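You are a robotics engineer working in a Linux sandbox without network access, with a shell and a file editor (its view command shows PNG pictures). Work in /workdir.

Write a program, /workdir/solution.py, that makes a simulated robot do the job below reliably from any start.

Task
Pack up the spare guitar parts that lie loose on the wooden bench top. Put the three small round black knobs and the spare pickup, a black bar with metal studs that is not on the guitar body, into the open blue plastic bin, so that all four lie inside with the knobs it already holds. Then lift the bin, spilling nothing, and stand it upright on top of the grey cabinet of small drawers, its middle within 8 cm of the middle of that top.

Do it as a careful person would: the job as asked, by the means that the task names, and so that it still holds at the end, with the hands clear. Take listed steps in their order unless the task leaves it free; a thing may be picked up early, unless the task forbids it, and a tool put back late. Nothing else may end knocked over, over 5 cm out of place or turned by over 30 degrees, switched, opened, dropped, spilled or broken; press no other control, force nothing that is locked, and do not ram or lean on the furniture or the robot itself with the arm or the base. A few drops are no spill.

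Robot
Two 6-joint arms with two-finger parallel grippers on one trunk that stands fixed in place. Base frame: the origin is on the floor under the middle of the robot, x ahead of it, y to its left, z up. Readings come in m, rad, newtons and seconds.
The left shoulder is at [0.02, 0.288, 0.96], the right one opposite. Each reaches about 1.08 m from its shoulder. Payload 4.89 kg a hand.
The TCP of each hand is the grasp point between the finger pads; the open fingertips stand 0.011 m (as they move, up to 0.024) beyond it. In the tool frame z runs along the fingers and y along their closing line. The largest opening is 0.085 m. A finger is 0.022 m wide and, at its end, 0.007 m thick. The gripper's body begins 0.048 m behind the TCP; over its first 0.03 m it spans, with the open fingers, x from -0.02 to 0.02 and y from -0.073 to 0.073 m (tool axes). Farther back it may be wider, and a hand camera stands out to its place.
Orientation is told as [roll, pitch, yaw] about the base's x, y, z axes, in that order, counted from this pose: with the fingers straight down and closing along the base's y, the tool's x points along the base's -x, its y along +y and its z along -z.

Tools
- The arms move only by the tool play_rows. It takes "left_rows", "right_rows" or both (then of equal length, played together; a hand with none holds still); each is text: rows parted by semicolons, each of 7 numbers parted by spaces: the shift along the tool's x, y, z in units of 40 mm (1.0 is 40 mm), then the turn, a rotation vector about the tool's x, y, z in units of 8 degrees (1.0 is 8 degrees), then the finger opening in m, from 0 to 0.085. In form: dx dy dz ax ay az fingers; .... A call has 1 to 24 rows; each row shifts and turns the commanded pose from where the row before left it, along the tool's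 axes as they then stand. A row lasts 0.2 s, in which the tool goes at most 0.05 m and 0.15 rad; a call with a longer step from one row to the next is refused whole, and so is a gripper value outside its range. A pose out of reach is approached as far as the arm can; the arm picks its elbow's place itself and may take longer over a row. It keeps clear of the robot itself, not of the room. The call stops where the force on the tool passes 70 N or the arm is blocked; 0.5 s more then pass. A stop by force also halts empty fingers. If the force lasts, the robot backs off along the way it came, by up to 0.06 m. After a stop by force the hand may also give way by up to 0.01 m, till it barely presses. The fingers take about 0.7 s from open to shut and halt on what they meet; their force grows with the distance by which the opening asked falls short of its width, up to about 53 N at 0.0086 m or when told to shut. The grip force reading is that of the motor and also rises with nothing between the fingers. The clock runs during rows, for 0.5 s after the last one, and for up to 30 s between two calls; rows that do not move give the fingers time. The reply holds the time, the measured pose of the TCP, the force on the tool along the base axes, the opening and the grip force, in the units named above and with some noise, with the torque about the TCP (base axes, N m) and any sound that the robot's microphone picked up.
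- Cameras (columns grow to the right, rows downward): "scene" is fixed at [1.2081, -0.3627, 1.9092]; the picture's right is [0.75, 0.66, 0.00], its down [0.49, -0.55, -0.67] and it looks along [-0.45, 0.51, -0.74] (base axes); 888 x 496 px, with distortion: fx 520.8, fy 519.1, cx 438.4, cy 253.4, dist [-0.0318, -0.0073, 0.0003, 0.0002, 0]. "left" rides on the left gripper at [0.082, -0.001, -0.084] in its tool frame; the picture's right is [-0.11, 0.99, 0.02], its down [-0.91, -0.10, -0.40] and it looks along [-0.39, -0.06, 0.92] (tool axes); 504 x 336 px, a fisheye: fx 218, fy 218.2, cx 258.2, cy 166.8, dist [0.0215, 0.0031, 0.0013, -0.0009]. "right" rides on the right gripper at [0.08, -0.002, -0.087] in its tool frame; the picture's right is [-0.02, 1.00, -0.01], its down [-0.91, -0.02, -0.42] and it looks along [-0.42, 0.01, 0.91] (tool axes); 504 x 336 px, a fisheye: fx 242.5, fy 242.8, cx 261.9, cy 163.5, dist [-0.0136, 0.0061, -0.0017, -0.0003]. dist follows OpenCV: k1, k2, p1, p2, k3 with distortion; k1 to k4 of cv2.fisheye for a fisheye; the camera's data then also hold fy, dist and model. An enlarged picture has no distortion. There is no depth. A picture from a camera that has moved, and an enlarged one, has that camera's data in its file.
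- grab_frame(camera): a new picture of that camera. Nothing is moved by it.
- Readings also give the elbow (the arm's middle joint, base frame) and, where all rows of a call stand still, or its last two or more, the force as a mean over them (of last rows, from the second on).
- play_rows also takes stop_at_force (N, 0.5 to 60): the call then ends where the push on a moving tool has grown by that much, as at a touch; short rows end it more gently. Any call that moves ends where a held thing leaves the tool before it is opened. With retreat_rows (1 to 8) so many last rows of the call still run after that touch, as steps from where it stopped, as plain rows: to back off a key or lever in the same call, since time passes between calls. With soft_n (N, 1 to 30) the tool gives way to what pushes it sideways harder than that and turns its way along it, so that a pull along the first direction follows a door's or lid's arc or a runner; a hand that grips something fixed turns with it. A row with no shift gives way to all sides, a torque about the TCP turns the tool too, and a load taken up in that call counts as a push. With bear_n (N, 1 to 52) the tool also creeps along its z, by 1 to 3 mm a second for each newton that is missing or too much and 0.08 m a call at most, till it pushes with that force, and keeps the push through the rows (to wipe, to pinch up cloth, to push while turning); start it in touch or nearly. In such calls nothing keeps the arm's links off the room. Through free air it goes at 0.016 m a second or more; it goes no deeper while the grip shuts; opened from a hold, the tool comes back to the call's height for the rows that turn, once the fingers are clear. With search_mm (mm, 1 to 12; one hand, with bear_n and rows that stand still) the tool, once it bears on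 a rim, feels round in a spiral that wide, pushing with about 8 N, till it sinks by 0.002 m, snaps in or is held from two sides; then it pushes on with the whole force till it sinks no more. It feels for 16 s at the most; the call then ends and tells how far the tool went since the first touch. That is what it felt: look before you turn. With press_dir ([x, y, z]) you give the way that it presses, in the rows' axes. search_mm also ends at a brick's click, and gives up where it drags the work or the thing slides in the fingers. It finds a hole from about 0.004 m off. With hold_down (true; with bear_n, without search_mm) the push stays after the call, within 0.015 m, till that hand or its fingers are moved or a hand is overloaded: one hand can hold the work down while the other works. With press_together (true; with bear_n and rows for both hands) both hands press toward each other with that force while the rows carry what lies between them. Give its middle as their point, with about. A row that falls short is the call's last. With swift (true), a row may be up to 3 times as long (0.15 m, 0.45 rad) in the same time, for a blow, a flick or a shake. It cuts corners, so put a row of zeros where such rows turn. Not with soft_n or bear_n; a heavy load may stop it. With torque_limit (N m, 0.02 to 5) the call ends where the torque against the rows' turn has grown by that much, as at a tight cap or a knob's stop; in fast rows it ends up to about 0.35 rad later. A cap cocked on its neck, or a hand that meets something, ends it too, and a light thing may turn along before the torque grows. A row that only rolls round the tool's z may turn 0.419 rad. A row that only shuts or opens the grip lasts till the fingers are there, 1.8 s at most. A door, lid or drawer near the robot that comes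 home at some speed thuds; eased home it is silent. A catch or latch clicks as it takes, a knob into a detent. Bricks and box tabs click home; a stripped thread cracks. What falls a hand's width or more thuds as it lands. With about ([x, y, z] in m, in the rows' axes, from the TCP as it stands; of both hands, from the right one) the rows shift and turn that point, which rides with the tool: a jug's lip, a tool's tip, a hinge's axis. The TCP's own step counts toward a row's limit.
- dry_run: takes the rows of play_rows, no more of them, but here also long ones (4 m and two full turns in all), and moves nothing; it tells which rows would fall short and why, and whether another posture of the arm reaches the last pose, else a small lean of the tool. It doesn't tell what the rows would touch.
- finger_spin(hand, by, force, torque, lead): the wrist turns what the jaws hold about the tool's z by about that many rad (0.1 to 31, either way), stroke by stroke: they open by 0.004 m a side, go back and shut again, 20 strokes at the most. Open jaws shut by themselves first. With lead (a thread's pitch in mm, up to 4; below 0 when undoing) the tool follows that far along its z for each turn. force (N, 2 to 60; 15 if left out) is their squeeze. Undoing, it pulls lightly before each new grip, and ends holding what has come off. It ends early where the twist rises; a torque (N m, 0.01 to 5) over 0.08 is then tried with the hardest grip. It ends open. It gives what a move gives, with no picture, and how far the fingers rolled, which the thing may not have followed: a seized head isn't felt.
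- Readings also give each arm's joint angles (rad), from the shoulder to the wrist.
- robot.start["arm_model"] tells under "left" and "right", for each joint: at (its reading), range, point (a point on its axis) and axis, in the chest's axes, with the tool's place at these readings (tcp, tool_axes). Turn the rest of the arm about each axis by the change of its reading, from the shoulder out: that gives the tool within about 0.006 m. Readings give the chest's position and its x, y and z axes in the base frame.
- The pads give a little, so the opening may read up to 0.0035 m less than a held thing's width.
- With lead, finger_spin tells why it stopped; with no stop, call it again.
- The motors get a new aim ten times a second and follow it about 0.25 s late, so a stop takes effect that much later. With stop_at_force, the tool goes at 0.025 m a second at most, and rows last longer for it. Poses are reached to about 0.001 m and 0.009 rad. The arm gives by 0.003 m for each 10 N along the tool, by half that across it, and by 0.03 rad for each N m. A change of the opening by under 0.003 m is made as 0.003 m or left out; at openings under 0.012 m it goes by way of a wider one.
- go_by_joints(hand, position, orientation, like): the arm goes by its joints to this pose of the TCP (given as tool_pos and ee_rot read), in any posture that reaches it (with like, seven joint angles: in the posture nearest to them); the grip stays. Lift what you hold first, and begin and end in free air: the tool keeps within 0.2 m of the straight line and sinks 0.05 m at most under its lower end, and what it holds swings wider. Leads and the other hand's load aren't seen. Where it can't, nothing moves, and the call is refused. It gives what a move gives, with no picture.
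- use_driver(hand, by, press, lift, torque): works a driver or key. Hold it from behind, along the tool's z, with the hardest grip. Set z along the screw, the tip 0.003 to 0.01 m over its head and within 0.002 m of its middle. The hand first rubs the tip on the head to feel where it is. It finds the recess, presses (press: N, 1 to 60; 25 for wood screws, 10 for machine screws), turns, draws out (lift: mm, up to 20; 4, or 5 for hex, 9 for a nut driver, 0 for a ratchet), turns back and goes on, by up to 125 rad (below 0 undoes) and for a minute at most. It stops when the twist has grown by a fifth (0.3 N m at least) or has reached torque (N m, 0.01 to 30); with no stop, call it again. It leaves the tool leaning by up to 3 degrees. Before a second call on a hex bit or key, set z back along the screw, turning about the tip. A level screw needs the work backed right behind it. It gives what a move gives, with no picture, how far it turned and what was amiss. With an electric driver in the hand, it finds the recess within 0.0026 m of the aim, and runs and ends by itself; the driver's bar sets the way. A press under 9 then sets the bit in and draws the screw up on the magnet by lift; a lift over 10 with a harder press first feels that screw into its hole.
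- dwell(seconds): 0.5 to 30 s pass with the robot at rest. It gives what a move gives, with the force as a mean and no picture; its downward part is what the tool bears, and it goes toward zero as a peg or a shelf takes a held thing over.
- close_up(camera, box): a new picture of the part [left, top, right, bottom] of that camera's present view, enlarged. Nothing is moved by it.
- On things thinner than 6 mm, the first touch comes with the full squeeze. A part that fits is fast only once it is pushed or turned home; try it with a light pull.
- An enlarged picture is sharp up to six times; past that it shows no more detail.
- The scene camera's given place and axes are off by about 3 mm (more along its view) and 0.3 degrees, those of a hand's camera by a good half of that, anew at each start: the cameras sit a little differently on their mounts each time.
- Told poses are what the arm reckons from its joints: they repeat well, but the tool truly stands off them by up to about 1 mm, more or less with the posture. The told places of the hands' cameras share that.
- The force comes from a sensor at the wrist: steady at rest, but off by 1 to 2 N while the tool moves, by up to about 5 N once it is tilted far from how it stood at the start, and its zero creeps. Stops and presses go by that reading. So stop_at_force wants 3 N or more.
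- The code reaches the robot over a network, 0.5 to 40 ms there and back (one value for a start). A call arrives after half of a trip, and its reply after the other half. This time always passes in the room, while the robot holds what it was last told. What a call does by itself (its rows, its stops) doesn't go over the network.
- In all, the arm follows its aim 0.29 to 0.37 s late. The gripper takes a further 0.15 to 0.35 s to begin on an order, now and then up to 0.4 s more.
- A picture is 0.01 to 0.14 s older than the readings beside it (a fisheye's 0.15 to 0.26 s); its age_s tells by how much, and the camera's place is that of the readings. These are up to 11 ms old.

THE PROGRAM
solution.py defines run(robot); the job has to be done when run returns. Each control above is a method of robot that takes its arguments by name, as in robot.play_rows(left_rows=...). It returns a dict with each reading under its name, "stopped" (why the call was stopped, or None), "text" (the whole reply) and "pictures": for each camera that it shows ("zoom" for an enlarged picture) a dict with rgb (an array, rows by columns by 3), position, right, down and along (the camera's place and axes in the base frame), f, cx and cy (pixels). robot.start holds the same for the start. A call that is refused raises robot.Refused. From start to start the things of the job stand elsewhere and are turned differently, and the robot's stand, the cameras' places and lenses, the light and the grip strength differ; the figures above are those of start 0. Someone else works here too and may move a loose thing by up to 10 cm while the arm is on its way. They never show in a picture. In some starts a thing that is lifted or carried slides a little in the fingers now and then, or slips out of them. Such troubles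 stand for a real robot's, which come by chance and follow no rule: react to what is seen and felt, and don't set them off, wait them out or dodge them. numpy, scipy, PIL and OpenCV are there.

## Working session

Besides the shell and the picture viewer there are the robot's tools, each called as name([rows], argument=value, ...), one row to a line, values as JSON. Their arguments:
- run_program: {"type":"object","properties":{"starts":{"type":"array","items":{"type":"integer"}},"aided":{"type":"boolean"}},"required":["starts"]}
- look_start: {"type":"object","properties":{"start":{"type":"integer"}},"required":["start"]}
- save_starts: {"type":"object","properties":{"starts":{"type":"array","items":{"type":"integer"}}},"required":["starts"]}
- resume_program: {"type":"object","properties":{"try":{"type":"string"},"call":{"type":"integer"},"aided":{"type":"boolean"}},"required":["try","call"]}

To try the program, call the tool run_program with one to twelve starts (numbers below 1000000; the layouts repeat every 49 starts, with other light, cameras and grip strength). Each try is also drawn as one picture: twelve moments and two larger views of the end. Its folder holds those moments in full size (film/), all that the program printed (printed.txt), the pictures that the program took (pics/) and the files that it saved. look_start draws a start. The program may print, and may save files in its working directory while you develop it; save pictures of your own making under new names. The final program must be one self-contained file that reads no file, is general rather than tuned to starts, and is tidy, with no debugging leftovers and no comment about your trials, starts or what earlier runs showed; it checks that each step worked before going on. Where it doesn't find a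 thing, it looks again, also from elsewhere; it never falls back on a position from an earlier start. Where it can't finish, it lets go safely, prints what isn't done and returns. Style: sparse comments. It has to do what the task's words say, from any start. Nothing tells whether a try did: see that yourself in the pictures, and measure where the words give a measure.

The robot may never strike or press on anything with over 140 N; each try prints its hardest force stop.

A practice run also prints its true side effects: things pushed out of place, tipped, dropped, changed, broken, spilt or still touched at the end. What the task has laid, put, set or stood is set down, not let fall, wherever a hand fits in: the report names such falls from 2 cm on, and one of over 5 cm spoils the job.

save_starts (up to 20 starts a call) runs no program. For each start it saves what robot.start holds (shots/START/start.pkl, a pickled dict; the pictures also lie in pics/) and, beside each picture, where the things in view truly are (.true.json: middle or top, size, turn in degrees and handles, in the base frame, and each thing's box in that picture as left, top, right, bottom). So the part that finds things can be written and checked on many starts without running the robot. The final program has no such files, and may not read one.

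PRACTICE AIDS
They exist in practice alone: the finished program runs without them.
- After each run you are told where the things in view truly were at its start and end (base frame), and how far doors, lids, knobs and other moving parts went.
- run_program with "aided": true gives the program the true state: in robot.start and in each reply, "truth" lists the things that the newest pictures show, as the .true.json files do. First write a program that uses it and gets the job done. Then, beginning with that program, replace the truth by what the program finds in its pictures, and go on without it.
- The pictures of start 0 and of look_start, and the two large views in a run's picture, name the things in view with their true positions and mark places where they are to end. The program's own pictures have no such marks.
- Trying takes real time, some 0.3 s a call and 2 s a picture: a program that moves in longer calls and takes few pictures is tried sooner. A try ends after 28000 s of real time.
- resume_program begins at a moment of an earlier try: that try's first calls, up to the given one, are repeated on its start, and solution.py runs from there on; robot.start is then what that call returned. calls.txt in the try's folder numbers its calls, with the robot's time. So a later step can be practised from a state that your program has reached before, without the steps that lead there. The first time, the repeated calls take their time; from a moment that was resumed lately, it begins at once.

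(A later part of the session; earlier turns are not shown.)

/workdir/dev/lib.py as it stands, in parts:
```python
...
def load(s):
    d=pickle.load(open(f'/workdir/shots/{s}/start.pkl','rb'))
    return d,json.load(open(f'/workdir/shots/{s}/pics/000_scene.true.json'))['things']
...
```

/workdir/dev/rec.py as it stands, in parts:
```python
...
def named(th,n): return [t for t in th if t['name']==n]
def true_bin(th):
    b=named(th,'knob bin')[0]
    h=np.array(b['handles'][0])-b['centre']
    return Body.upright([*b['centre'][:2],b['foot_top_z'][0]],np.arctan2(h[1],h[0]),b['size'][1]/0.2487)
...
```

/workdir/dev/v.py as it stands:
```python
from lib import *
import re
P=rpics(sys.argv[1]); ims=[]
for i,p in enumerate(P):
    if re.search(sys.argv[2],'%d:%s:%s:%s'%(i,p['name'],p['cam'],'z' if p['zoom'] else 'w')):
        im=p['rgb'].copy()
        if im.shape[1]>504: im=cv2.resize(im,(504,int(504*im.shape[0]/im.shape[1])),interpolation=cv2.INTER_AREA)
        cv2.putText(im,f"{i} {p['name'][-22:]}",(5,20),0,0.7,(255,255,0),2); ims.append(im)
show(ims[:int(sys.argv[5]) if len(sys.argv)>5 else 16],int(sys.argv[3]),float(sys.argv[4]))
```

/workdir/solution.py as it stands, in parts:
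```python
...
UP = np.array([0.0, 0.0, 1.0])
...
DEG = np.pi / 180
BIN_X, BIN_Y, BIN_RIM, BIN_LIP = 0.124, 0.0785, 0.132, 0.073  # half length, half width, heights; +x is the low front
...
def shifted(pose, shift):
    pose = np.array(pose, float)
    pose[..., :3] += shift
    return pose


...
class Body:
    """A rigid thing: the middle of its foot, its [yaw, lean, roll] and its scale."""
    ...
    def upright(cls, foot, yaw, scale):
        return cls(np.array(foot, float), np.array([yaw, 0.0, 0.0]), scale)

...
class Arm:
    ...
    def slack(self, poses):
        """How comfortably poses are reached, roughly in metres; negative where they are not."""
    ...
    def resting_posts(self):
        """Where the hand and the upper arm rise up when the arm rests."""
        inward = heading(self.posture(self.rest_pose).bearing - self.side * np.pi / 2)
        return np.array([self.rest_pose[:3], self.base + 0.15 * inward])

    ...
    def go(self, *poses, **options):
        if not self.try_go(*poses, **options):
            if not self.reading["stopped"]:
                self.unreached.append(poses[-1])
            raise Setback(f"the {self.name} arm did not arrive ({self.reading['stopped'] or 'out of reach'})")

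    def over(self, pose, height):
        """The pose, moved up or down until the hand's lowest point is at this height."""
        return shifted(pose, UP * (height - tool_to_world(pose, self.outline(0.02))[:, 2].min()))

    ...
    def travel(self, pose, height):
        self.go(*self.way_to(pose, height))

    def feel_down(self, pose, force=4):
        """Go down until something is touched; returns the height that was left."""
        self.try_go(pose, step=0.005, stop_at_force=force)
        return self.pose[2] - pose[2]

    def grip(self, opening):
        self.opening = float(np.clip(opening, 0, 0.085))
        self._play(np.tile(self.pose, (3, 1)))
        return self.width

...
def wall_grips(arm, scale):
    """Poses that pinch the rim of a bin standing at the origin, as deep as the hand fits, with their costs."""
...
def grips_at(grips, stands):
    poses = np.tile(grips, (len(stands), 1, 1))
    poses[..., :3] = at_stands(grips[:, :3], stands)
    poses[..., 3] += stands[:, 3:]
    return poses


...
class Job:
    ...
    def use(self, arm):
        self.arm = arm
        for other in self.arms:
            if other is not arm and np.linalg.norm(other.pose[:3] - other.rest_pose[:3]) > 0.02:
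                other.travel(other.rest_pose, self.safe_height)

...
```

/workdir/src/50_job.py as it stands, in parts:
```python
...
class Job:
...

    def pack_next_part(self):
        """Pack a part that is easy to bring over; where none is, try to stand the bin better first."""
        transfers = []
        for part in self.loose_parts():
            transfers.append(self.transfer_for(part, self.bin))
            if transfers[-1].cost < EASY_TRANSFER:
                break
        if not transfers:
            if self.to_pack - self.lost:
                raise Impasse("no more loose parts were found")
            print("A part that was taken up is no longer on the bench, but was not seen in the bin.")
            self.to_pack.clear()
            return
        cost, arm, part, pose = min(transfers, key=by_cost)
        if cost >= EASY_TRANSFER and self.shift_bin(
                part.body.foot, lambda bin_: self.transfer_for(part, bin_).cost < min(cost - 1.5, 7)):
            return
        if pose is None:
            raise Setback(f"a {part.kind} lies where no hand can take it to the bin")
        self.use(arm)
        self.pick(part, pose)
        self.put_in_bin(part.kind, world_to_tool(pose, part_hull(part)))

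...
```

run_program(starts=[26,2,4,6,7,25], aided=true)

```text
start 26: the program ran to its end; ended at 373 s after 246 calls; force stops 0; side effects: none; picture: runs/014_start26/film.png
truly, at the start (base frame, m): control knob middle [0.464, 0.708, 0.928], turned 87.0 degrees; knob bin middle [0.985, 0.273, 0.986], turned -117.0 degrees; control knob middle [0.386, 0.389, 0.928], turned 15.0 degrees; control knob middle [0.542, 0.366, 0.928], turned 108.0 degrees; spare pickup middle [0.736, 0.411, 0.929], turned -22.0 degrees; parts cabinet top top [0.645, 1.167, 1.24], turned -4.0 degrees
truly, at the end (base frame, m): control knob middle [0.75, 0.256, 0.932], turned 152.0 degrees; knob bin middle [0.685, 0.313, 0.986], turned -102.0 degrees; control knob middle [0.78, 0.336, 0.932], turned 180.0 degrees; control knob middle [0.781, 0.292, 0.932], turned 106.0 degrees; spare pickup middle [0.736, 0.411, 0.929], turned -22.0 degrees; parts cabinet top top [0.645, 1.167, 1.24], turned -4.0 degrees; barrel knob middle [0.704, 0.348, 0.931], turned -180.0 degrees; skirted knob middle [0.664, 0.358, 0.931], turned 39.0 degrees; dome knob middle [0.622, 0.37, 0.934], turned -102.0 degrees; dome knob middle [0.706, 0.311, 0.934], turned -133.0 degrees; barrel knob middle [0.659, 0.317, 0.931], turned 86.0 degrees; skirted knob middle [0.605, 0.326, 0.931], turned -55.0 degrees; dome knob middle [0.642, 0.283, 0.934], turned 133.0 degrees; skirted knob middle [0.696, 0.27, 0.931], turned -86.0 degrees; bass neck middle [0.853, 0.551, 0.941], turned -4.0 degrees; barrel knob middle [0.593, 0.294, 0.931], turned -8.0 degrees
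truly, parts that move: E tuning key turns from 0 (shut) to 360 (open) degrees: -0 at the start, -0 to -0 on the way, -0 at the end; A tuning key turns from 0 (shut) to 360 (open) degrees: -0 at the start, -0 to -0 on the way, -0 at the end; D tuning key turns from 0 (shut) to 360 (open) degrees: -0 at the start, -0 to -0 on the way, -0 at the end; G tuning key turns from 0 (shut) to 360 (open) degrees: -0 at the start, -0 to -0 on the way, -0 at the end; winder crank turns from 0 (shut) to 360 (open) degrees: 0 at the start, 0 to 0 on the way, 0 at the end; top left parts cabinet drawer slides from 0 (shut) to 134 (open) mm: 0 at the start, 0 to 0 on the way, 0 at the end; winder bobbin turns from 0 (shut) to 360 (open) degrees: 0 at the start, 0 to 0 on the way, 0 at the end; top second parts cabinet drawer slides from 0 (shut) to 134 (open) mm: 0 at the start, 0 to 0 on the way, 0 at the end
Setback: no more loose parts were found.
Not done: 1 pickup(s) not in the bin; the bin does not stand in the middle of the cabinet's top.

start 2: the program ran to its end; ended at 588 s after 289 calls; force stops 0; side effects: none; picture: runs/014_start2/film.png
truly, at the start (base frame, m): control knob middle [0.457, 0.412, 0.891], turned -162.0 degrees; knob bin middle [0.845, -0.208, 0.948], turned 42.0 degrees; control knob middle [0.406, 0.161, 0.891], turned 75.0 degrees; control knob middle [0.443, 0.121, 0.891], turned 104.0 degrees; spare pickup middle [0.538, 0.158, 0.892], turned 7.0 degrees; parts cabinet top top [1.016, 0.654, 1.195], turned -44.0 degrees
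truly, at the end (base frame, m): knob bin middle [1.005, 0.669, 1.26], turned 76.0 degrees; parts cabinet top top [1.016, 0.654, 1.195], turned -44.0 degrees; barrel knob middle [0.985, 0.636, 1.206], turned -2.0 degrees; sanding block middle [1.124, 0.57, 1.522], turned -45.0 degrees; dome knob middle [0.984, 0.672, 1.209], turned 45.0 degrees; potentiometer middle [0.871, 0.732, 1.138], turned -44.0 degrees; skirted knob middle [0.996, 0.712, 1.206], turned 92.0 degrees; skirted knob middle [1.024, 0.625, 1.206], turned -143.0 degrees
truly, parts that move: E tuning key turns from 0 (shut) to 360 (open) degrees: -0 at the start, -0 to -0 on the way, -0 at the end; A tuning key turns from 0 (shut) to 360 (open) degrees: -0 at the start, -0 to -0 on the way, -0 at the end; D tuning key turns from 0 (shut) to 360 (open) degrees: -0 at the start, -0 to -0 on the way, -0 at the end; G tuning key turns from 0 (shut) to 360 (open) degrees: -0 at the start, -0 to -0 on the way, -0 at the end; winder crank turns from 0 (shut) to 360 (open) degrees: 0 at the start, 0 to 0 on the way, 0 at the end; winder bobbin turns from 0 (shut) to 360 (open) degrees: 0 at the start, 0 to 0 on the way, 0 at the end; top left parts cabinet drawer slides from 0 (shut) to 130 (open) mm: 0 at the start, 0 to 0 on the way, 0 at the end; top second parts cabinet drawer slides from 0 (shut) to 130 (open) mm: 0 at the start, 0 to 0 on the way, 0 at the end
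Setback: the knob slipped out of the fingers.
Setback: the right arm did not arrive (out of reach).
Setback: the right arm did not arrive (out of reach).
Setback: the right arm did not arrive (out of reach).
Setback: the right arm did not arrive (out of reach).
Setback: the right arm did not arrive (stopped in row 18 (right hand): the held thing left the tool; the commanded pose is now the measured one).
Setback: the pickup has not arrived in the bin.
The bin is packed and stands on the cabinet.

start 4: the program ran to its end; ended at 543 s after 272 calls; force stops 0; side effects: none; picture: runs/014_start4/film.png
truly, at the start (base frame, m): control knob middle [0.393, 0.201, 0.912], turned -117.0 degrees; knob bin middle [0.825, -0.171, 0.97], turned -157.0 degrees; control knob middle [0.395, 0.356, 0.912], turned -92.0 degrees; control knob middle [0.493, 0.257, 0.912], turned -64.0 degrees; spare pickup middle [0.512, 0.101, 0.913], turned -106.0 degrees; parts cabinet top top [0.981, 0.756, 1.22], turned -40.0 degrees
truly, at the end (base frame, m): control knob middle [1.044, 0.781, 1.233], turned -172.0 degrees; knob bin middle [0.95, 0.781, 1.286], turned -92.0 degrees; control knob middle [0.646, -0.061, 0.912], turned 58.0 degrees; control knob middle [1.029, 0.817, 1.233], turned 154.0 degrees; spare pickup middle [1.016, 0.768, 1.234], turned 120.0 degrees; parts cabinet top top [0.981, 0.756, 1.22], turned -40.0 degrees; dome knob middle [0.913, 0.744, 1.234], turned 143.0 degrees; barrel knob middle [0.924, 0.781, 1.231], turned 96.0 degrees; skirted knob middle [0.922, 0.821, 1.232], turned 48.0 degrees; sanding block middle [1.096, 0.68, 1.552], turned -41.0 degrees; skirted knob middle [0.968, 0.74, 1.232], turned -76.0 degrees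; potentiometer middle [0.828, 0.824, 1.163], turned -40.0 degrees; dome knob middle [0.971, 0.782, 1.234], turned -123.0 degrees; barrel knob middle [0.963, 0.818, 1.231], turned -171.0 degrees
truly, parts that move: E tuning key turns from 0 (shut) to 360 (open) degrees: -0 at the start, -0 to -0 on the way, -0 at the end; A tuning key turns from 0 (shut) to 360 (open) degrees: -0 at the start, -0 to -0 on the way, -0 at the end; D tuning key turns from 0 (shut) to 360 (open) degrees: -0 at the start, -0 to -0 on the way, -0 at the end; G tuning key turns from 0 (shut) to 360 (open) degrees: -0 at the start, -0 to -0 on the way, -0 at the end; winder crank turns from 0 (shut) to 360 (open) degrees: 0 at the start, 0 to 0 on the way, 0 at the end; winder bobbin turns from 0 (shut) to 360 (open) degrees: 0 at the start, 0 to 0 on the way, 0 at the end; top left parts cabinet drawer slides from 0 (shut) to 132 (open) mm: 0 at the start, 0 to 0 on the way, 0 at the end; top second parts cabinet drawer slides from 0 (shut) to 132 (open) mm: 0 at the start, 0 to 0 on the way, 0 at the end
Setback: the knob was not gripped.
Setback: the right arm did not arrive (stopped in row 15 (right hand): the held thing left the tool; the commanded pose is now the measured one).
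Setback: the knob has not arrived in the bin.
Setback: the right arm did not arrive (stopped in row 22 (right hand): the held thing left the tool; the commanded pose is now the measured one).
Setback: the pickup is not where it was seen.
The bin is packed and stands on the cabinet.

start 6: the program ran to its end; ended at 1044 s after 504 calls; force stops 0; side effects: none; picture: runs/014_start6/film.png
truly, at the start (base frame, m): control knob middle [0.445, 0.083, 0.922], turned 98.0 degrees; knob bin middle [0.702, -0.097, 0.981], turned -35.0 degrees; control knob middle [0.37, 0.107, 0.922], turned 101.0 degrees; control knob middle [0.444, 0.196, 0.922], turned -116.0 degrees; spare pickup middle [0.501, -0.068, 0.923], turned -2.0 degrees; parts cabinet top top [1.013, 0.713, 1.236], turned -45.0 degrees
truly, at the end (base frame, m): control knob middle [0.73, -0.013, 0.926], turned -22.0 degrees; knob bin middle [0.7, -0.096, 0.981], turned -34.0 degrees; control knob middle [0.369, 0.11, 0.922], turned 101.0 degrees; control knob middle [0.767, -0.026, 0.926], turned 115.0 degrees; spare pickup middle [0.742, -0.053, 0.927], turned 160.0 degrees; parts cabinet top top [1.013, 0.713, 1.236], turned -45.0 degrees; skirted knob middle [0.651, -0.098, 0.925], turned 107.0 degrees; dome knob middle [0.623, -0.133, 0.928], turned -34.0 degrees; barrel knob middle [0.676, -0.065, 0.925], turned -112.0 degrees; dome knob middle [0.71, -0.078, 0.928], turned -65.0 degrees; barrel knob middle [0.687, -0.119, 0.925], turned 154.0 degrees; dome knob middle [0.712, -0.147, 0.928], turned -159.0 degrees; skirted knob middle [0.658, -0.165, 0.925], turned 13.0 degrees; skirted knob middle [0.745, -0.103, 0.925], turned -18.0 degrees; barrel knob middle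 [0.683, -0.189, 0.925], turned 60.0 degrees; bass neck middle [0.762, 0.111, 0.935], turned -45.0 degrees
truly, parts that move: E tuning key turns from 0 (shut) to 360 (open) degrees: -0 at the start, -0 to -0 on the way, -0 at the end; A tuning key turns from 0 (shut) to 360 (open) degrees: -0 at the start, -0 to -0 on the way, -0 at the end; D tuning key turns from 0 (shut) to 360 (open) degrees: -0 at the start, -0 to -0 on the way, -0 at the end; G tuning key turns from 0 (shut) to 360 (open) degrees: -0 at the start, -0 to -0 on the way, -0 at the end; winder crank turns from 0 (shut) to 360 (open) degrees: 0 at the start, 0 to 0 on the way, 0 at the end; winder bobbin turns from 0 (shut) to 360 (open) degrees: 0 at the start, 0 to 0 on the way, 0 at the end; top third parts cabinet drawer slides from 0 (shut) to 134 (open) mm: 0 at the start, 0 to 0 on the way, 0 at the end; top right parts cabinet drawer slides from 0 (shut) to 134 (open) mm: 0 at the start, 0 to 0 on the way, 0 at the end
Setback: the bin is not where it was seen.
Setback: the knob has not arrived in the bin.
Setback: the knob could not be lowered into the bin.
Setback: the bin is not where it was seen.
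Setback: the bin is not where it was seen.
Setback: the bin is not where it was seen.
Setback: the bin is not where it was seen.
Setback: the bin is not where it was seen.
Setback: the bin is not where it was seen.
Setback: the bin is not where it was seen.
Setback: the bin is not where it was seen.
Setback: the bin is not where it was seen.
Setback: the bin is not where it was seen.
Setback: the bin is not where it was seen.
Setback: the bin is not where it was seen.
Setback: the bin is not where it was seen.
Setback: the bin is not where it was seen.
Setback: the bin is not where it was seen.
Setback: the bin is not where it was seen.
Not done: the bin does not stand in the middle of the cabinet's top.

start 7: the program ran to its end; ended at 350 s after 180 calls; force stops 0; side effects: none; picture: runs/014_start7/film.png
truly, at the start (base frame, m): control knob middle [0.327, 0.054, 0.895], turned -140.0 degrees; knob bin middle [0.605, -0.175, 0.952], turned -64.0 degrees; control knob middle [0.256, 0.194, 0.895], turned 117.0 degrees; control knob middle [0.407, -0.066, 0.895], turned 169.0 degrees; spare pickup middle [0.546, 0.055, 0.896], turned 40.0 degrees; parts cabinet top top [0.989, 0.622, 1.201], turned -47.0 degrees
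truly, at the end (base frame, m): control knob middle [0.919, 0.692, 1.214], turned 154.0 degrees; knob bin middle [0.981, 0.64, 1.267], turned 43.0 degrees; control knob middle [0.942, 0.727, 1.214], turned 57.0 degrees; spare pickup middle [0.954, 0.692, 1.215], turned -136.0 degrees; parts cabinet top top [0.989, 0.622, 1.201], turned -47.0 degrees; sanding block middle [1.093, 0.532, 1.531], turned -48.0 degrees; dome knob middle [0.966, 0.653, 1.215], turned 13.0 degrees; dome knob middle [1.0, 0.558, 1.215], turned 44.0 degrees; potentiometer middle [0.846, 0.707, 1.143], turned -47.0 degrees; barrel knob middle [1.0, 0.622, 1.212], turned -129.0 degrees
truly, parts that move: E tuning key turns from 0 (shut) to 360 (open) degrees: -0 at the start, -0 to -0 on the way, -0 at the end; A tuning key turns from 0 (shut) to 360 (open) degrees: -0 at the start, -0 to -0 on the way, -0 at the end; D tuning key turns from 0 (shut) to 360 (open) degrees: -0 at the start, -0 to -0 on the way, -0 at the end; G tuning key turns from 0 (shut) to 360 (open) degrees: -0 at the start, -0 to -0 on the way, -0 at the end; winder crank turns from 0 (shut) to 360 (open) degrees: 0 at the start, 0 to 0 on the way, 0 at the end; winder bobbin turns from 0 (shut) to 360 (open) degrees: 0 at the start, 0 to 0 on the way, 0 at the end; top left parts cabinet drawer slides from 0 (shut) to 131 (open) mm: 0 at the start, 0 to 0 on the way, 0 at the end; top second parts cabinet drawer slides from 0 (shut) to 131 (open) mm: 0 at the start, 0 to 0 on the way, 0 at the end
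The bin is packed and stands on the cabinet.

start 25: the program ran to its end; ended at 892 s after 418 calls; force stops 0; side effects: dome knob tipped; screw dish was pushed out of place; knob bin was dropped, not set down; knob bin was let fall 22 cm into its place; picture: runs/014_start25/film.png
truly, at the start (base frame, m): control knob middle [0.502, -0.004, 0.932], turned -35.0 degrees; knob bin middle [0.637, -0.196, 0.991], turned 121.0 degrees; control knob middle [0.399, 0.143, 0.932], turned -30.0 degrees; control knob middle [0.473, 0.136, 0.932], turned -173.0 degrees; spare pickup middle [0.44, 0.038, 0.933], turned 26.0 degrees; parts cabinet top top [1.023, 0.617, 1.247], turned -48.0 degrees
truly, at the end (base frame, m): control knob middle [0.735, 0.115, 0.968], turned -121.0 degrees; knob bin middle [0.763, 0.081, 1.021], turned 141.0 degrees; control knob middle [0.786, 0.009, 0.97], turned -15.0 degrees; control knob middle [0.796, 0.052, 0.966], turned -52.0 degrees; spare pickup middle [0.786, 0.085, 0.966], turned -6.0 degrees; parts cabinet top top [1.023, 0.617, 1.247], turned -48.0 degrees; dome knob middle [0.758, 0.116, 0.966], turned -32.0 degrees; skirted knob middle [0.78, 0.128, 0.963], turned -120.0 degrees; dome knob middle [0.82, 0.108, 0.965], turned 114.0 degrees; barrel knob middle [0.773, 0.171, 0.961], turned -140.0 degrees; barrel knob middle [0.817, 0.156, 0.96], turned -15.0 degrees; barrel knob middle [0.851, 0.093, 0.961], turned 82.0 degrees; bass neck middle [0.74, 0.025, 0.945], turned -48.0 degrees; skirted knob middle [0.849, 0.119, 0.962], turned -80.0 degrees; skirted knob middle [0.846, 0.146, 0.96], turned 178.0 degrees; dome knob middle [0.874, 0.117, 0.962], turned 168.0 degrees
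truly, parts that move: E tuning key turns from 0 (shut) to 360 (open) degrees: -0 at the start, -0 to -0 on the way, -0 at the end; A tuning key turns from 0 (shut) to 360 (open) degrees: -0 at the start, -0 to -0 on the way, -0 at the end; D tuning key turns from 0 (shut) to 360 (open) degrees: -0 at the start, -0 to -0 on the way, -0 at the end; G tuning key turns from 0 (shut) to 360 (open) degrees: -0 at the start, -0 to -0 on the way, -0 at the end; winder crank turns from 0 (shut) to 360 (open) degrees: 0 at the start, 0 to 0 on the way, 0 at the end; winder bobbin turns from 0 (shut) to 360 (open) degrees: 0 at the start, 0 to 0 on the way, 0 at the end; top left parts cabinet drawer slides from 0 (shut) to 135 (open) mm: 0 at the start, 0 to 0 on the way, 0 at the end; top second parts cabinet drawer slides from 0 (shut) to 135 (open) mm: 0 at the start, 0 to 0 on the way, 0 at the end
Setback: the right arm did not arrive (stopped in row 9 (right hand): the held thing left the tool; the commanded pose is now the measured one).
Setback: the knob has not arrived in the bin.
Setback: the left arm did not arrive (stopped in row 8 (left hand): the force on the tool changed by as much as was asked; the commanded pose now lies on the row's line, as far along as the tool got).
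Setback: the left arm did not arrive (stopped in row 8 (left hand): the force on the tool changed by as much as was asked; the commanded pose now lies on the row's line, as far along as the tool got).
Setback: the left arm did not arrive (stopped in row 8 (left hand): the force on the tool changed by as much as was asked; the commanded pose now lies on the row's line, as far along as the tool got).
Setback: the fingers met something on the way down to the bin's rim.
Setback: the fingers met something on the way down to the bin's rim.
Setback: the fingers met something on the way down to the bin's rim.
Setback: the fingers met something on the way down to the bin's rim.
Setback: the fingers met something on the way down to the bin's rim.
Setback: the fingers met something on the way down to the bin's rim.
Setback: the fingers met something on the way down to the bin's rim.
Setback: the fingers met something on the way down to the bin's rim.
Setback: the fingers met something on the way down to the bin's rim.
Setback: the fingers met something on the way down to the bin's rim.
Setback: the fingers met something on the way down to the bin's rim.
Setback: the fingers met something on the way down to the bin's rim.
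Setback: the fingers met something on the way down to the bin's rim.
Not done: the bin does not stand in the middle of the cabinet's top.
```

```bash
cd /workdir && f() { cat runs/$1/log.txt | sed 's/pack_next_part/P/; s/stopped in row/row/; s/the force on the tool changed by as much as was asked; the commanded/touch/' | grep -v 'survey\|upward\|/let_go (\|/P (\|/P !!\|count_part (' | cut -c1-${2:-170}; }; echo == 25; f 014_start25 | grep -A36 -m1 shelve_bin | grep -v 'right None\|shelve_bin !!'; echo == 4;  f 014_start4 | grep -A12 'row 22'
```

```text
== 25
  449 p80 /shelve_bin/plan_shelving  -> (2.5582 left [ 0.5329 -0.2609  1.0543][-59.  65.   0.] [0.9474 0.5203 1.3741][-17.  65.   0.]) 
  468 p80 /shelve_bin/carry_bin/grip_bin/feel_down (left [ 0.5329 -0.2609  1.0543][-59.  65.   0.]) -> 3.278e-05 
  471 p80 /shelve_bin/carry_bin/grip_bin/grip (left 0) -> 0.0032 
        bin B([ 0.6376 -0.1927  0.924 ] y28.5 s1.017) d 0.0108 overlap 0.73 share 0.44 [-0.4  2.3  1. ] yaw -3.0 s -0.004
  472 p82 /shelve_bin/carry_bin/grip_bin (. left [ 0.5329 -0.2609  1.0543][-59.  65.   0.]) -> 1.9 
   [487] play_rows row 8 (left hand): touch p {}
  487 p82 /shelve_bin/carry_bin !! the left arm did not arrive (row 8 (left hand): touch pose now lies on the row's line, as far along as the tool got)
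   [501] play_rows row 17 (left hand): touch  {}
  501 p82 /let_go/feel_down (left [ 0.533  -0.2612  1.0543][-58.  65.   0.]) -> 0.015931 
  503 p82 /let_go/grip (left 0.045) -> 0.0448 
        bin B([ 0.6395 -0.1934  0.924 ] y31.8 s1.017) d 0.0033 overlap 0.90 share 0.98 [-0.5  2.6  1. ] yaw 0.1 s -0.004
  518 p84 /measure_bin (.) -> 0.005092 
  518 p84 /shelve_bin/plan_shelving  -> (2.5582 left [ 0.5337 -0.2591  1.0543][-58.  65.   0.] [0.9474 0.5203 1.3741][-17.  65.   0.]) 
  537 p84 /shelve_bin/carry_bin/grip_bin/feel_down (left [ 0.5337 -0.2591  1.0543][-58.  65.   0.]) -> -1.722e-05 
  540 p84 /shelve_bin/carry_bin/grip_bin/grip (left 0) -> 0.0035 
        bin B([ 0.6421 -0.193   0.924 ] y30.0 s1.017) d 0.0069 overlap 0.75 share 0.54 [1.1 2.  1. ] yaw -1.7 s -0.004
  541 p86 /shelve_bin/carry_bin/grip_bin (. left [ 0.5337 -0.2591  1.0543][-58.  65.   0.]) -> 2.2 
   [556] play_rows row 8 (left hand): touch p {}
  556 p86 /shelve_bin/carry_bin !! the left arm did not arrive (row 8 (left hand): touch pose now lies on the row's line, as far along as the tool got)
   [570] play_rows row 17 (left hand): touch  {}
  570 p86 /let_go/feel_down (left [ 0.5334 -0.2587  1.0543][-58.  65.   0.]) -> 0.011331 
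  572 p86 /let_go/grip (left 0.045) -> 0.0448 
        bin B([ 0.6389 -0.1947  0.924 ] y31.3 s1.017) d 0.0028 overlap 0.90 share 0.97 [-0.1  2.3  1. ] yaw 0.1 s -0.004
  587 p88 /measure_bin (.) -> 0 
  587 p88 /shelve_bin/plan_shelving  -> (2.5582 left [ 0.5324 -0.2593  1.0543][-59.  65.   0.] [0.9474 0.5203 1.3741][-17.  65.   0.]) 
  606 p88 /shelve_bin/carry_bin/grip_bin/feel_down (left [ 0.5324 -0.2593  1.0543][-59.  65.   0.]) -> 3.278e-05 
  609 p88 /shelve_bin/carry_bin/grip_bin/grip (left 0) -> 0.0032 
        bin B([ 0.6441 -0.1952  0.924 ] y30.9 s1.017) d 0.0062 overlap 0.76 share 0.49 [3.1 0.8 1. ] yaw -0.3 s -0.004
  610 p90 /shelve_bin/carry_bin/grip_bin (. left [ 0.5324 -0.2593  1.0543][-59.  65.   0.]) -> 2.7 
   [626] play_rows row 8 (left hand): touch p {}
  626 p90 /shelve_bin/carry_bin !! the left arm did not arrive (row 8 (left hand): touch pose now lies on the row's line, as far along as the tool got)
== 4
   [396] play_rows row 22 (right hand): the held thing left the tool; the commanded pose is now the measured {'heard': 'thud'}
  396 p70 /P/put_in_bin !! the right arm did not arrive (row 22 (right hand): the held thing left the tool; the commanded pose is now the measured one)
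  398 p70 /let_go/grip (right 0.038424) -> 0.0387 
        bin B([ 0.8218 -0.1706  0.9034] y113.2 s0.996) d 0.0048 overlap 0.92 share 0.98 [-3.2  0.4 -0.6] yaw -0.2 s -0.001
  404 p72 /count_part/measure_bin (.) -> 0.000213 
  408 p74 /P/scan (. [0.519 0.097 0.903] 0.32 0.13 [-0. -0. -1.]) -> (p[0.514 0.098 74]2.86) 
  408 p74 /P/transfer_for  -> (2.6967 right p[0.514 0.098 74]2.86 [0.5149 0.1017 0.9342][ 74. -12.   0.]) cpu 3.1
  417 p76 /P/pick !! the pickup is not where it was seen
        bin B([ 0.8215 -0.1706  0.9034] y113.2 s0.996) d 0.0003 overlap 0.92 share 0.97 [-3.5  0.4 -0.6] yaw -0.2 s -0.001
  423 p78 /measure_bin (.) -> 0 
  427 p80 /P/scan (. [0.514 0.098 0.903] 0.32 0.13 [-0. -0. -1.]) -> (p[0.514 0.098 74]2.85) 
  427 p80 /P/transfer_for  -> (4.2294 right p[0.514 0.098 74]2.85 [0.5129 0.0944 0.9342][-106.  -12.    0.]) cpu 3.2
  450 p82 /P/pick/feel_down (right [0.5129 0.0944 0.9342][-106.  -12.    0.]) -> -0.0002071 
  452 p82 /P/pick/grip (right 0) -> 0.0189 
```

```bash
cd /workdir && f() { cat runs/$1/log.txt | sed 's/pack_next_part/P/; s/stopped in row/row/; s/the force on the tool changed by as much as was asked; the commanded/touch/' | grep -v 'survey\|upward\|/let_go (\|/P (\|/P !!\|count_part (' | cut -c1-${2:-150}; }; echo == 6; f 014_start6 | grep -v 'scan\|/grip \|touch\|pick' | head -64
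```

```text
== 6
   18 p5 /find_bench/feel_bench/feel_down (left [0.3293 0.2151 0.864 ][0. 0. 0.]) -> 0.07437 
   21 p5 /find_bench/feel_bench (.) -> 0.91467 
        bin B([ 0.7018 -0.0966  0.9147] y-125.0 s1.008) d 0.0042 overlap 0.93 share 0.98 [-0.2  0.4  1.7] yaw 0.4 s -0.005
   27 p7 /find_bench/measure_bin (. (0 1 3 6)) -> 0 
   27 p7 /find_bench (.) -> None cpu 2.1
   39 p9 /find_cabinet/fit_cabinet  -> (B([1.0147 0.7158 0.9147] y-45.0 s1.008) 0.89207) 
   41 p12 /find_cabinet/fit_cabinet  -> (B([1.0146 0.7153 0.9147] y-44.9 s1.019) 0.92372) 
   41 p12 /find_cabinet (.) -> None 
   96 p26 /P/transfer_for  -> (0.44122 left k[0.445 0.196 0]2.16 [0.4486 0.1954 0.9445][-10. -12.   0.]) 
        bin B([ 0.7006 -0.103   0.9147] y-124.5 s1.008) d 0.0075 overlap 0.89 share 0.63 [-1.4 -6.   1.7] yaw 0.8 s -0.005
  126 p29 /P/put_in_bin/feel_down (left [ 0.761  -0.0371  0.9509][-140.  -18.    6.]) -> 0.0001097 
  130 p29 /P/put_in_bin (. knob .) -> None 
        bin B([ 0.7016 -0.0969  0.9147] y-124.9 s1.008) d 0.0070 overlap 0.93 share 0.99 [-0.4  0.1  1.7] yaw 0.4 s -0.005
  141 p31 /count_part/measure_bin (.) -> 0.00053 
  145 p33 /P/transfer_for  -> (0.53815 right k[0.444 0.083 0]1.74 [0.4471 0.0851 0.9445][ 40. -12.   0.]) cpu 2.4
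        bin B([ 0.7054 -0.0987  0.9147] y-124.7 s1.008) d 0.0049 overlap 0.93 share 0.97 [ 3.4 -1.7  1.7] yaw 0.7 s -0.005
  189 p36 /P/put_in_bin/feel_down (right [ 0.7346 -0.0212  0.9501][-80. -24.   6.]) -> 0.0012828 
  194 p36 /P/put_in_bin (. knob .) -> None 
        bin B([ 0.7035 -0.0986  0.9147] y-124.9 s1.008) d 0.0024 overlap 0.93 share 0.98 [ 1.5 -1.6  1.7] yaw 0.5 s -0.005
  197 p38 /count_part/measure_bin (.) -> 0.000517 
  201 p40 /P/transfer_for  -> (1.3294 right k[0.370 0.106 0]1.70 [0.3704 0.1063 0.9433][90.  0.  0.]) cpu 3.3
        bin B([ 0.7379 -0.0441  0.9147] y-124.9 s1.008) d 0.0645 overlap 0.87 share 0.59 [35.9 52.9  1.7] yaw 0.5 s -0.005
        bin B([ 0.7674 -0.0018  0.9147] y-125.0 s1.008) d 0.0518 overlap 0.85 share 0.63 [65.4 95.2  1.7] yaw 0.4 s -0.005
        bin !! not seen
        bin !! not seen
  238 p46 /P/put_in_bin !! the bin is not where it was seen
  257 p46 /let_go/feel_down (right [0.3705 0.1063 0.9433][90.  0.  0.]) -> 0.00044416 
        bin !! not seen
  273 p51 /count_part/measure_bin/spot_bin_again (.) -> None 
        bin B([ 0.7024 -0.0988  0.9147] y-125.0 s1.008) d 0.0030 overlap 0.93 share 0.98 [ 0.4 -1.8  1.7] yaw 0.4 s -0.005
  276 p53 /count_part/measure_bin (.) -> 0 
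  276 p53 /count_part !! the knob has not arrived in the bin
        bin B([ 0.7024 -0.0987  0.9147] y-124.9 s1.008) d 0.0002 overlap 0.92 share 0.98 [ 0.4 -1.7  1.7] yaw 0.4 s -0.005
  279 p55 /measure_bin (.) -> 0 
  331 p75 /P/transfer_for  -> (1.2861 left k[0.369 0.108 0]2.46 [0.3692 0.108  0.9433][-30.   0.   0.]) cpu 2.9
        bin B([ 0.7199 -0.0726  0.9147] y-125.1 s1.008) d 0.0318 overlap 0.92 share 0.92 [17.9 24.4  1.7] yaw 0.2 s -0.005
        bin B([ 0.7455 -0.0357  0.9147] y-125.0 s1.008) d 0.0450 overlap 0.91 share 0.72 [43.5 61.3  1.7] yaw 0.3 s -0.005
        bin B([ 0.7019 -0.097   0.9147] y-125.6 s1.008) d 0.0759 overlap 0.95 share 1.00 [-0.1 -0.   1.7] yaw -0.2 s -0.005
        bin B([ 0.7342 -0.0517  0.9147] y-125.1 s1.008) d 0.0563 overlap 0.89 share 0.67 [32.2 45.3  1.7] yaw 0.3 s -0.005
        bin B([0.7724 0.0031 0.9147] y-124.9 s1.008) d 0.0672 overlap 0.81 share 0.47 [ 70.4 100.1   1.7] yaw 0.5 s -0.005
        bin B([ 0.7122 -0.0836  0.9147] y55.0 s1.008) d 0.3895 overlap 0.92 share 0.65 [10.2 13.4  1.7] yaw -179.6 s -0.005
  371 p83 /P/put_in_bin !! the knob could not be lowered into the bin
  385 p83 /let_go/feel_down (left [0.3692 0.1083 0.9433][-30.  -0.  -0.]) -> 0.00046916 
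        bin B([ 0.7164 -0.076   0.9147] y55.2 s1.008) d 0.0090 overlap 0.88 share 0.75 [14.4 21.   1.7] yaw -179.4 s -0.005
  396 p85 /count_part/measure_bin (.) -> 0.005002 
  399 p87 /P/transfer_for  -> (4.9796 left p[0.501 -0.061 -2]2.11 [ 0.5047 -0.0616  0.9455][ -2. -12.   0.]) cpu 2.8
  399 p87 /P/shift_bin/transfer_for  -> (5.0053 left p[0.501 -0.061 -2]2.11 [ 0.5047 -0.0616  0.9455][ -2. -12.   0.]) cpu 3.1
  399 p87 /P/shift_bin/transfer_for  -> (4.6659 left p[0.501 -0.061 -2]2.11 [ 0.5008 -0.0615  0.9444][-2.  0.  0.]) cpu 2.9
  399 p87 /P/shift_bin/transfer_for  -> (6.6764 left p[0.501 -0.061 -2]2.11 [ 0.4932 -0.0612  0.9456][178. -24.   0.]) cpu 2.5
  399 p87 /P/shift_bin/transfer_for  -> (4.8421 left p[0.501 -0.061 -2]2.11 [ 0.4969 -0.0613  0.9455][178. -12.   0.]) cpu 2.9
  399 p87 /P/shift_bin/transfer_for  -> (5.2326 left p[0.501 -0.061 -2]2.11 [ 0.5008 -0.0615  0.9444][-2.  0.  0.]) cpu 2.7
  399 p87 /P/shift_bin/transfer_for  -> (4.5135 left p[0.501 -0.061 -2]2.11 [ 0.5047 -0.0616  0.9455][ -2. -12.   0.]) cpu 2.8
  399 p87 /P/shift_bin/transfer_for  -> (4.8251 right p[0.501 -0.061 -2]2.11 [ 0.5047 -0.0616  0.9455][ -2. -12.   0.]) cpu 3.1
  399 p87 /P/shift_bin/transfer_for  -> (5.088 left p[0.501 -0.061 -2]2.11 [ 0.4969 -0.0613  0.9455][178. -12.   0.]) cpu 2.6
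  399 p87 /P/shift_bin/transfer_for  -> (6.6764 left p[0.501 -0.061 -2]2.11 [ 0.4932 -0.0612  0.9456][178. -24.   0.]) cpu 2.5
  399 p87 /P/shift_bin/transfer_for  -> (4.6659 left p[0.501 -0.061 -2]2.11 [ 0.5008 -0.0615  0.9444][-2.  0.  0.]) cpu 2.7
  399 p87 /P/shift_bin/transfer_for  -> (4.7583 left p[0.501 -0.061 -2]2.11 [ 0.5008 -0.0615  0.9444][-2.  0.  0.]) cpu 2.7
  399 p87 /P/shift_bin/transfer_for  -> (5.8002 left p[0.501 -0.061 -2]2.11 [ 0.5084 -0.0617  0.9456][ -2. -24.   0.]) cpu 2.5
  399 p87 /P/shift_bin/transfer_for  -> (4.8597 left p[0.501 -0.061 -2]2.11 [ 0.5008 -0.0615  0.9444][-2.  0.  0.]) cpu 2.7
  399 p87 /P/shift_bin/transfer_for  -> (5.3672 left p[0.501 -0.061 -2]2.11 [ 0.5084 -0.0617  0.9456][ -2. -24.   0.]) cpu 2.3
  399 p87 /P/shift_bin/transfer_for  -> (4.9156 left p[0.501 -0.061 -2]2.11 [ 0.5084 -0.0617  0.9456][ -2. -24.   0.]) cpu 2.7
  399 p87 /P/shift_bin/transfer_for  -> (6.2886 left p[0.501 -0.061 -2]2.11 [ 0.4892 -0.061   0.9456][178. -24.   0.]) cpu 2.6
  399 p87 /P/shift_bin/transfer_for  -> (5.2087 left p[0.501 -0.061 -2]2.11 [ 0.5008 -0.0615  0.9444][-2.  0.  0.]) cpu 3.0
  399 p87 /P/shift_bin/transfer_for  -> (4.839 left p[0.501 -0.061 -2]2.11 [ 0.5047 -0.0616  0.9455][ -2. -12.   0.]) cpu 3.3
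```

```bash
cd /workdir && f() { cat runs/$1/log.txt | sed 's/pack_next_part/P/; s/stopped in row/row/; s/the force on the tool changed by as much as was asked; the commanded/touch/' | grep -v 'survey\|/let_go (\|/P (\|/P !!\|count_part (' | cut -c1-${2:-150}; }; f 014_start25 | grep -A14 -m1 '626\]' | grep -v 'right None\|shelve_bin !!'; f 014_start25 | grep 'upward\|fit_cab'; ls runs/014_start25/film; awk '$2>466 && $2<504' runs/014_start25/calls.txt | tr '\n' ';'; cd dev; python v.py 014_start25 '^(80|81|90|91):' 4 0.8; cp ../view/t.png ../view/a.png; python v.py 014_start6 '^(28|42|77|79):' 4 0.8; python -c "
import cv2,numpy as np
cv2.imwrite('../view/t.png',np.vstack([cv2.imread('../view/a.png'),cv2.imread('../view/t.png')]))"
```

```text
   [626] play_rows row 8 (left hand): touch p {}
  626 p90 /shelve_bin/carry_bin !! the left arm did not arrive (row 8 (left hand): touch pose now lies on the row's line, as far along as the tool got
   [628] play_rows row 7 (left hand): the held thing left the tool; the commanded pose is now the measured o {'heard': 'thud'}
   [644] play_rows row 20 (left hand): touch  {}
  644 p90 /let_go/feel_down (left [0.777  0.207  1.0543][-34.  65.   0.]) -> 0.038131 
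  645 p90 /let_go/grip (left 0.045) -> 0.0448 
        bin !! not seen
  661 p95 /measure_bin/spot_bin_again (.) -> None 
        bin B([0.7679 0.0998 0.924 ] y50.6 s1.017) d 0.0057 overlap 0.71 share 0.39 [  0.9   8.8 -25. ] yaw -0.3 s -0.004
  675 p97 /measure_bin (.) -> 0.00517 
  675 p97 /shelve_bin/plan_shelving  -> (2.4679 left [0.7392 0.1881 1.0443][-129.   55.    0.] [0.922  0.5706 1.3641][-10.  55.   0.]) 
   [684] play_rows row 13 (left hand): touch  {}
  684 p97 /shelve_bin/carry_bin/grip_bin/feel_down (left [0.7392 0.1881 1.0443][-129.   55.    0.]) -> 0.023431 
   45 p9 /find_cabinet/fit_cabinet  -> (B([1.0224 0.6202 0.924 ] y-47.5 s1.017) 0.9798) 
   47 p12 /find_cabinet/fit_cabinet  -> (B([1.0238 0.6194 0.924 ] y-47.4 s1.025) 0.94551) 
  469 p80 /shelve_bin/carry_bin/grip_bin/upward_force (left) -> 1.9 
  474 p82 /shelve_bin/carry_bin/upward_force (left) -> -4.9 
  538 p84 /shelve_bin/carry_bin/grip_bin/upward_force (left) -> 2.2 
  543 p86 /shelve_bin/carry_bin/upward_force (left) -> -4.2 
  607 p88 /shelve_bin/carry_bin/grip_bin/upward_force (left) -> 2.7 
  613 p90 /shelve_bin/carry_bin/upward_force (left) -> -4.3 
00_0s.png
01_32s.png
02_68s.png
03_108s.png
04_162s.png
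05_232s.png
06_296s.png
07_433s.png
08_570s.png
09_659s.png
10_774s.png
11_892s.png
240 467.7 s play_rows;241 468.8 s dwell;242 470.6 s play_rows;243 471.6 s dwell;244 471.6 s grab_frame;245 471.6 s grab_frame;246 473.0 s play_rows;247 474.1 s dwell;248 479.5 s play_rows;249 482.9 s play_rows;250 487.3 s play_rows;251 488.1 s play_rows;252 493.4 s play_rows;253 497.2 s play_rows;254 501.2 s play_rows;255 502.6 s play_rows;
```

View /workdir/view/t.png

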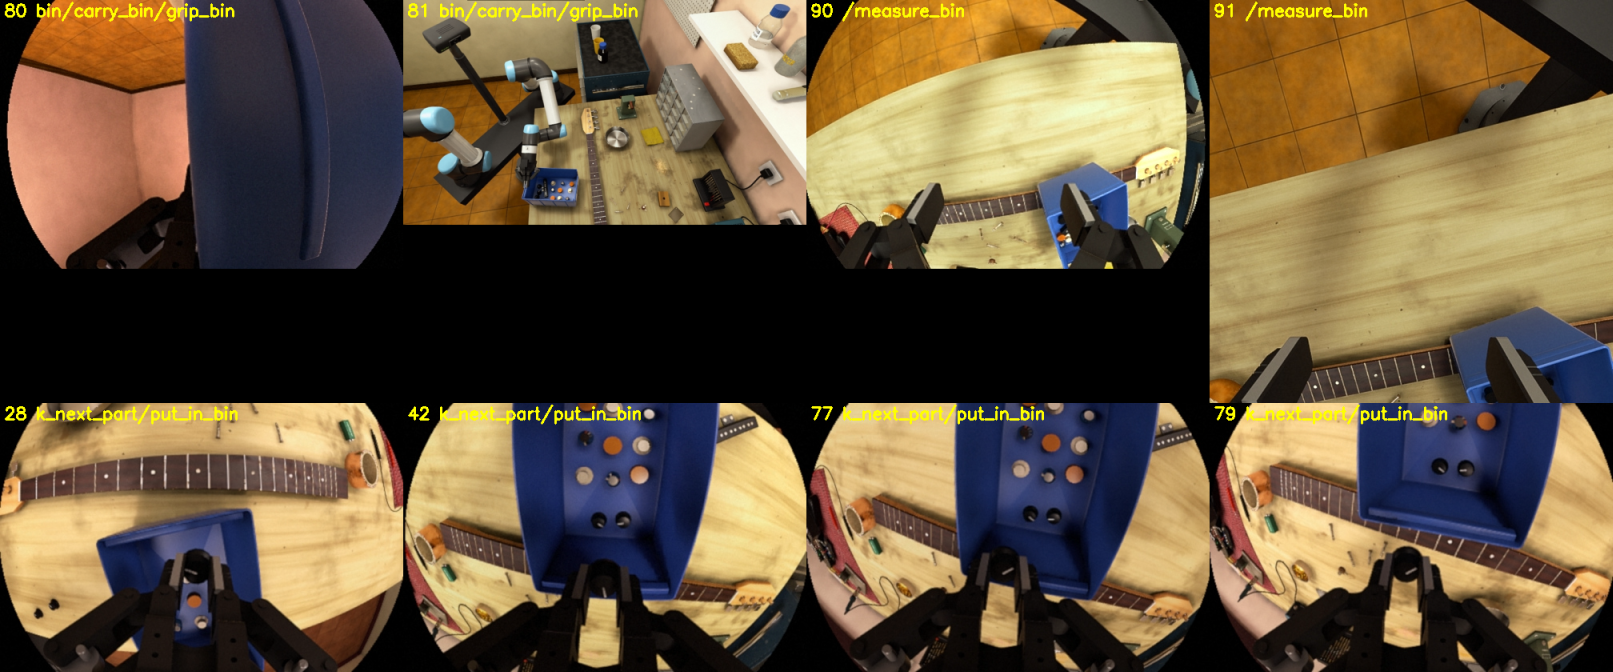

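```bash
cd /workdir && awk '$2>440 && $2<466' runs/014_start25/calls.txt | tr '\n' ';'; cat > dev/x_sag.py <<'E'

def run(robot):
    st=pickle.load(open('/workdir/shots/25/start.pkl','rb'))
    class R:
        start={**robot.start,'arm_model':st['arm_model'],'pictures':{c:robot.grab_frame(camera=c)['pictures'][c] for c in('left','right')}}
        def __getattr__(s,n): return getattr(robot,n)
    job=Job(R())
    def T(): return named(robot.grab_frame(camera='scene')['truth'],'knob bin')
    job.bin=true_bin(T()); job.bin.scale-=0.005
    for arm,o in(job.arms,job.arms[::-1]): arm.posts=o.resting_posts()
    for wall,short,lean in(('s',0,0),('s',0.02,45),('s',0.05,55),('s',0.05,60),('s',0.05,65),('s',0.035,55),('b',0,0),('b',0,55),('b',0,65)):
        t=T(); b=job.bin=Body.upright(true_bin(t).foot,true_bin(t).yaw,job.bin.scale); best=None
        for arm in job.arms:
            g,c=wall_grips(arm,b.scale); P=grips_at(g,np.array([[*b.foot,b.yaw]]))[0]
            ok=(abs(g[:,4]-lean*DEG)<0.01)&((abs(g[:,1])<0.01) if wall=='b' else (abs(abs(g[:,0])-short)<0.002))
            sl=np.where(ok,np.minimum(arm.slack(P),arm.slack(shifted(P,UP*0.1))),-1)
            if best is None or sl.max()>best[0]: best=(sl.max(),arm,P[sl.argmax()],g[sl.argmax()])
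        if best[0]<0: print(wall,short,lean,'no'); continue
        _,arm,p,g=best; job.use(arm); arm.opening=0.045
        arm.travel(arm.over(p,job.safe_height),job.safe_height); arm.feel_down(p); arm.grip(0); gf=arm.reading[arm.name+'_grip_force']
        arm.go(shifted(p,UP*0.07),step=0.012); o=[]
        for k in range(2):
            robot.dwell(seconds=1+5*k); u=T()[0]; o.append(np.round(np.array([*u['foot_top_z'],u['centre'][2]])-[*t[0]['foot_top_z'],t[0]['centre'][2]]-0.07,3))
        print(wall,arm.name,g[:2].round(3),lean,'depth %.3f'%(BIN_RIM*b.scale-g[2]),'F',gf,'w',arm.width,*o,arm.reading[arm.name+'_torque'])
        arm.go(shifted(p,UP*0.001),step=0.006); arm.grip(0.045); arm.go(arm.over(p,job.safe_height),step=0.02)
E
cat src/*.py dev/rec.py dev/x_sag.py > solution.py
```

```text
229 440.4 s play_rows;230 441.9 s play_rows;231 443.3 s play_rows;232 445.9 s play_rows;233 447.8 s play_rows;234 448.8 s dwell;235 448.8 s grab_frame;236 448.8 s close_up;237 456.4 s play_rows;238 461.9 s play_rows;239 463.7 s play_rows;
```

resume_program(try="014_start25", call=234, aided=true)

```text
start 25: the program crashed; ended at 507 s after 32 calls; force stops 0; side effects: none; picture: runs/015_start25/film.png
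truly, at the start (base frame, m): control knob middle [0.502, -0.004, 0.932], turned -35.0 degrees; knob bin middle [0.637, -0.196, 0.991], turned 121.0 degrees; control knob middle [0.399, 0.143, 0.932], turned -30.0 degrees; control knob middle [0.473, 0.136, 0.932], turned -173.0 degrees; spare pickup middle [0.44, 0.038, 0.933], turned 26.0 degrees; parts cabinet top top [1.023, 0.617, 1.247], turned -48.0 degrees
truly, at the end (base frame, m): control knob middle [0.55, -0.231, 0.936], turned -45.0 degrees; knob bin middle [0.64, -0.2, 0.991], turned 122.0 degrees; control knob middle [0.58, -0.284, 0.936], turned -96.0 degrees; control knob middle [0.568, -0.255, 0.936], turned 101.0 degrees; spare pickup middle [0.582, -0.223, 0.937], turned -43.0 degrees; parts cabinet top top [1.023, 0.617, 1.247], turned -48.0 degrees; skirted knob middle [0.602, -0.174, 0.935], turned 133.0 degrees; dome knob middle [0.629, -0.206, 0.938], turned 91.0 degrees; dome knob middle [0.653, -0.151, 0.938], turned -5.0 degrees; barrel knob middle [0.662, -0.183, 0.935], turned -51.0 degrees; barrel knob middle [0.657, -0.239, 0.935], turned 44.0 degrees; skirted knob middle [0.685, -0.217, 0.935], turned -97.0 degrees; barrel knob middle [0.696, -0.121, 0.935], turned -144.0 degrees; skirted knob middle [0.71, -0.154, 0.935], turned 167.0 degrees; dome knob middle [0.723, -0.195, 0.938], turned 122.0 degrees; bass neck middle [0.74, 0.025, 0.945], turned -48.0 degrees
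truly, parts that move: E tuning key turns from 0 (shut) to 360 (open) degrees: -0 at the start, -0 to -0 on the way, -0 at the end; A tuning key turns from 0 (shut) to 360 (open) degrees: -0 at the start, -0 to -0 on the way, -0 at the end; D tuning key turns from 0 (shut) to 360 (open) degrees: -0 at the start, -0 to -0 on the way, -0 at the end; G tuning key turns from 0 (shut) to 360 (open) degrees: -0 at the start, -0 to -0 on the way, -0 at the end; winder crank turns from 0 (shut) to 360 (open) degrees: 0 at the start, 0 to 0 on the way, 0 at the end; winder bobbin turns from 0 (shut) to 360 (open) degrees: 0 at the start, 0 to 0 on the way, 0 at the end; top left parts cabinet drawer slides from 0 (shut) to 135 (open) mm: 0 at the start, 0 to 0 on the way, 0 at the end; top second parts cabinet drawer slides from 0 (shut) to 135 (open) mm: 0 at the start, 0 to 0 on the way, 0 at the end
s right [ 0.    -0.078] 0 depth 0.020 F 26.7 w 0.0032 [-0.006  0.002 -0.003] [-0.006  0.002 -0.003] [-0.44, -0.33, -0.01]
s right [-0.02   0.078] 45 depth 0.010 F 25.9 w 0.0032 [-0.005  0.001 -0.003] [-0.005  0.001 -0.003] [0.39, 0.1, -0.19]
Traceback (most recent call last):
  File "solution.py", line 1610, in run
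    arm.go(shifted(p,UP*0.07),step=0.012); o=[]
    ~~~~~~^^^^^^^^^^^^^^^^^^^^^^^^^^^^^^^
  File "solution.py", line 828, in go
    raise Setback(f"the {self.name} arm did not arrive ({self.reading['stopped'] or 'out of reach'})")
<run_path>.Setback: the right arm did not arrive (stopped in row 6 (right hand): the held thing left the tool; the commanded pose is now the measured one)
```

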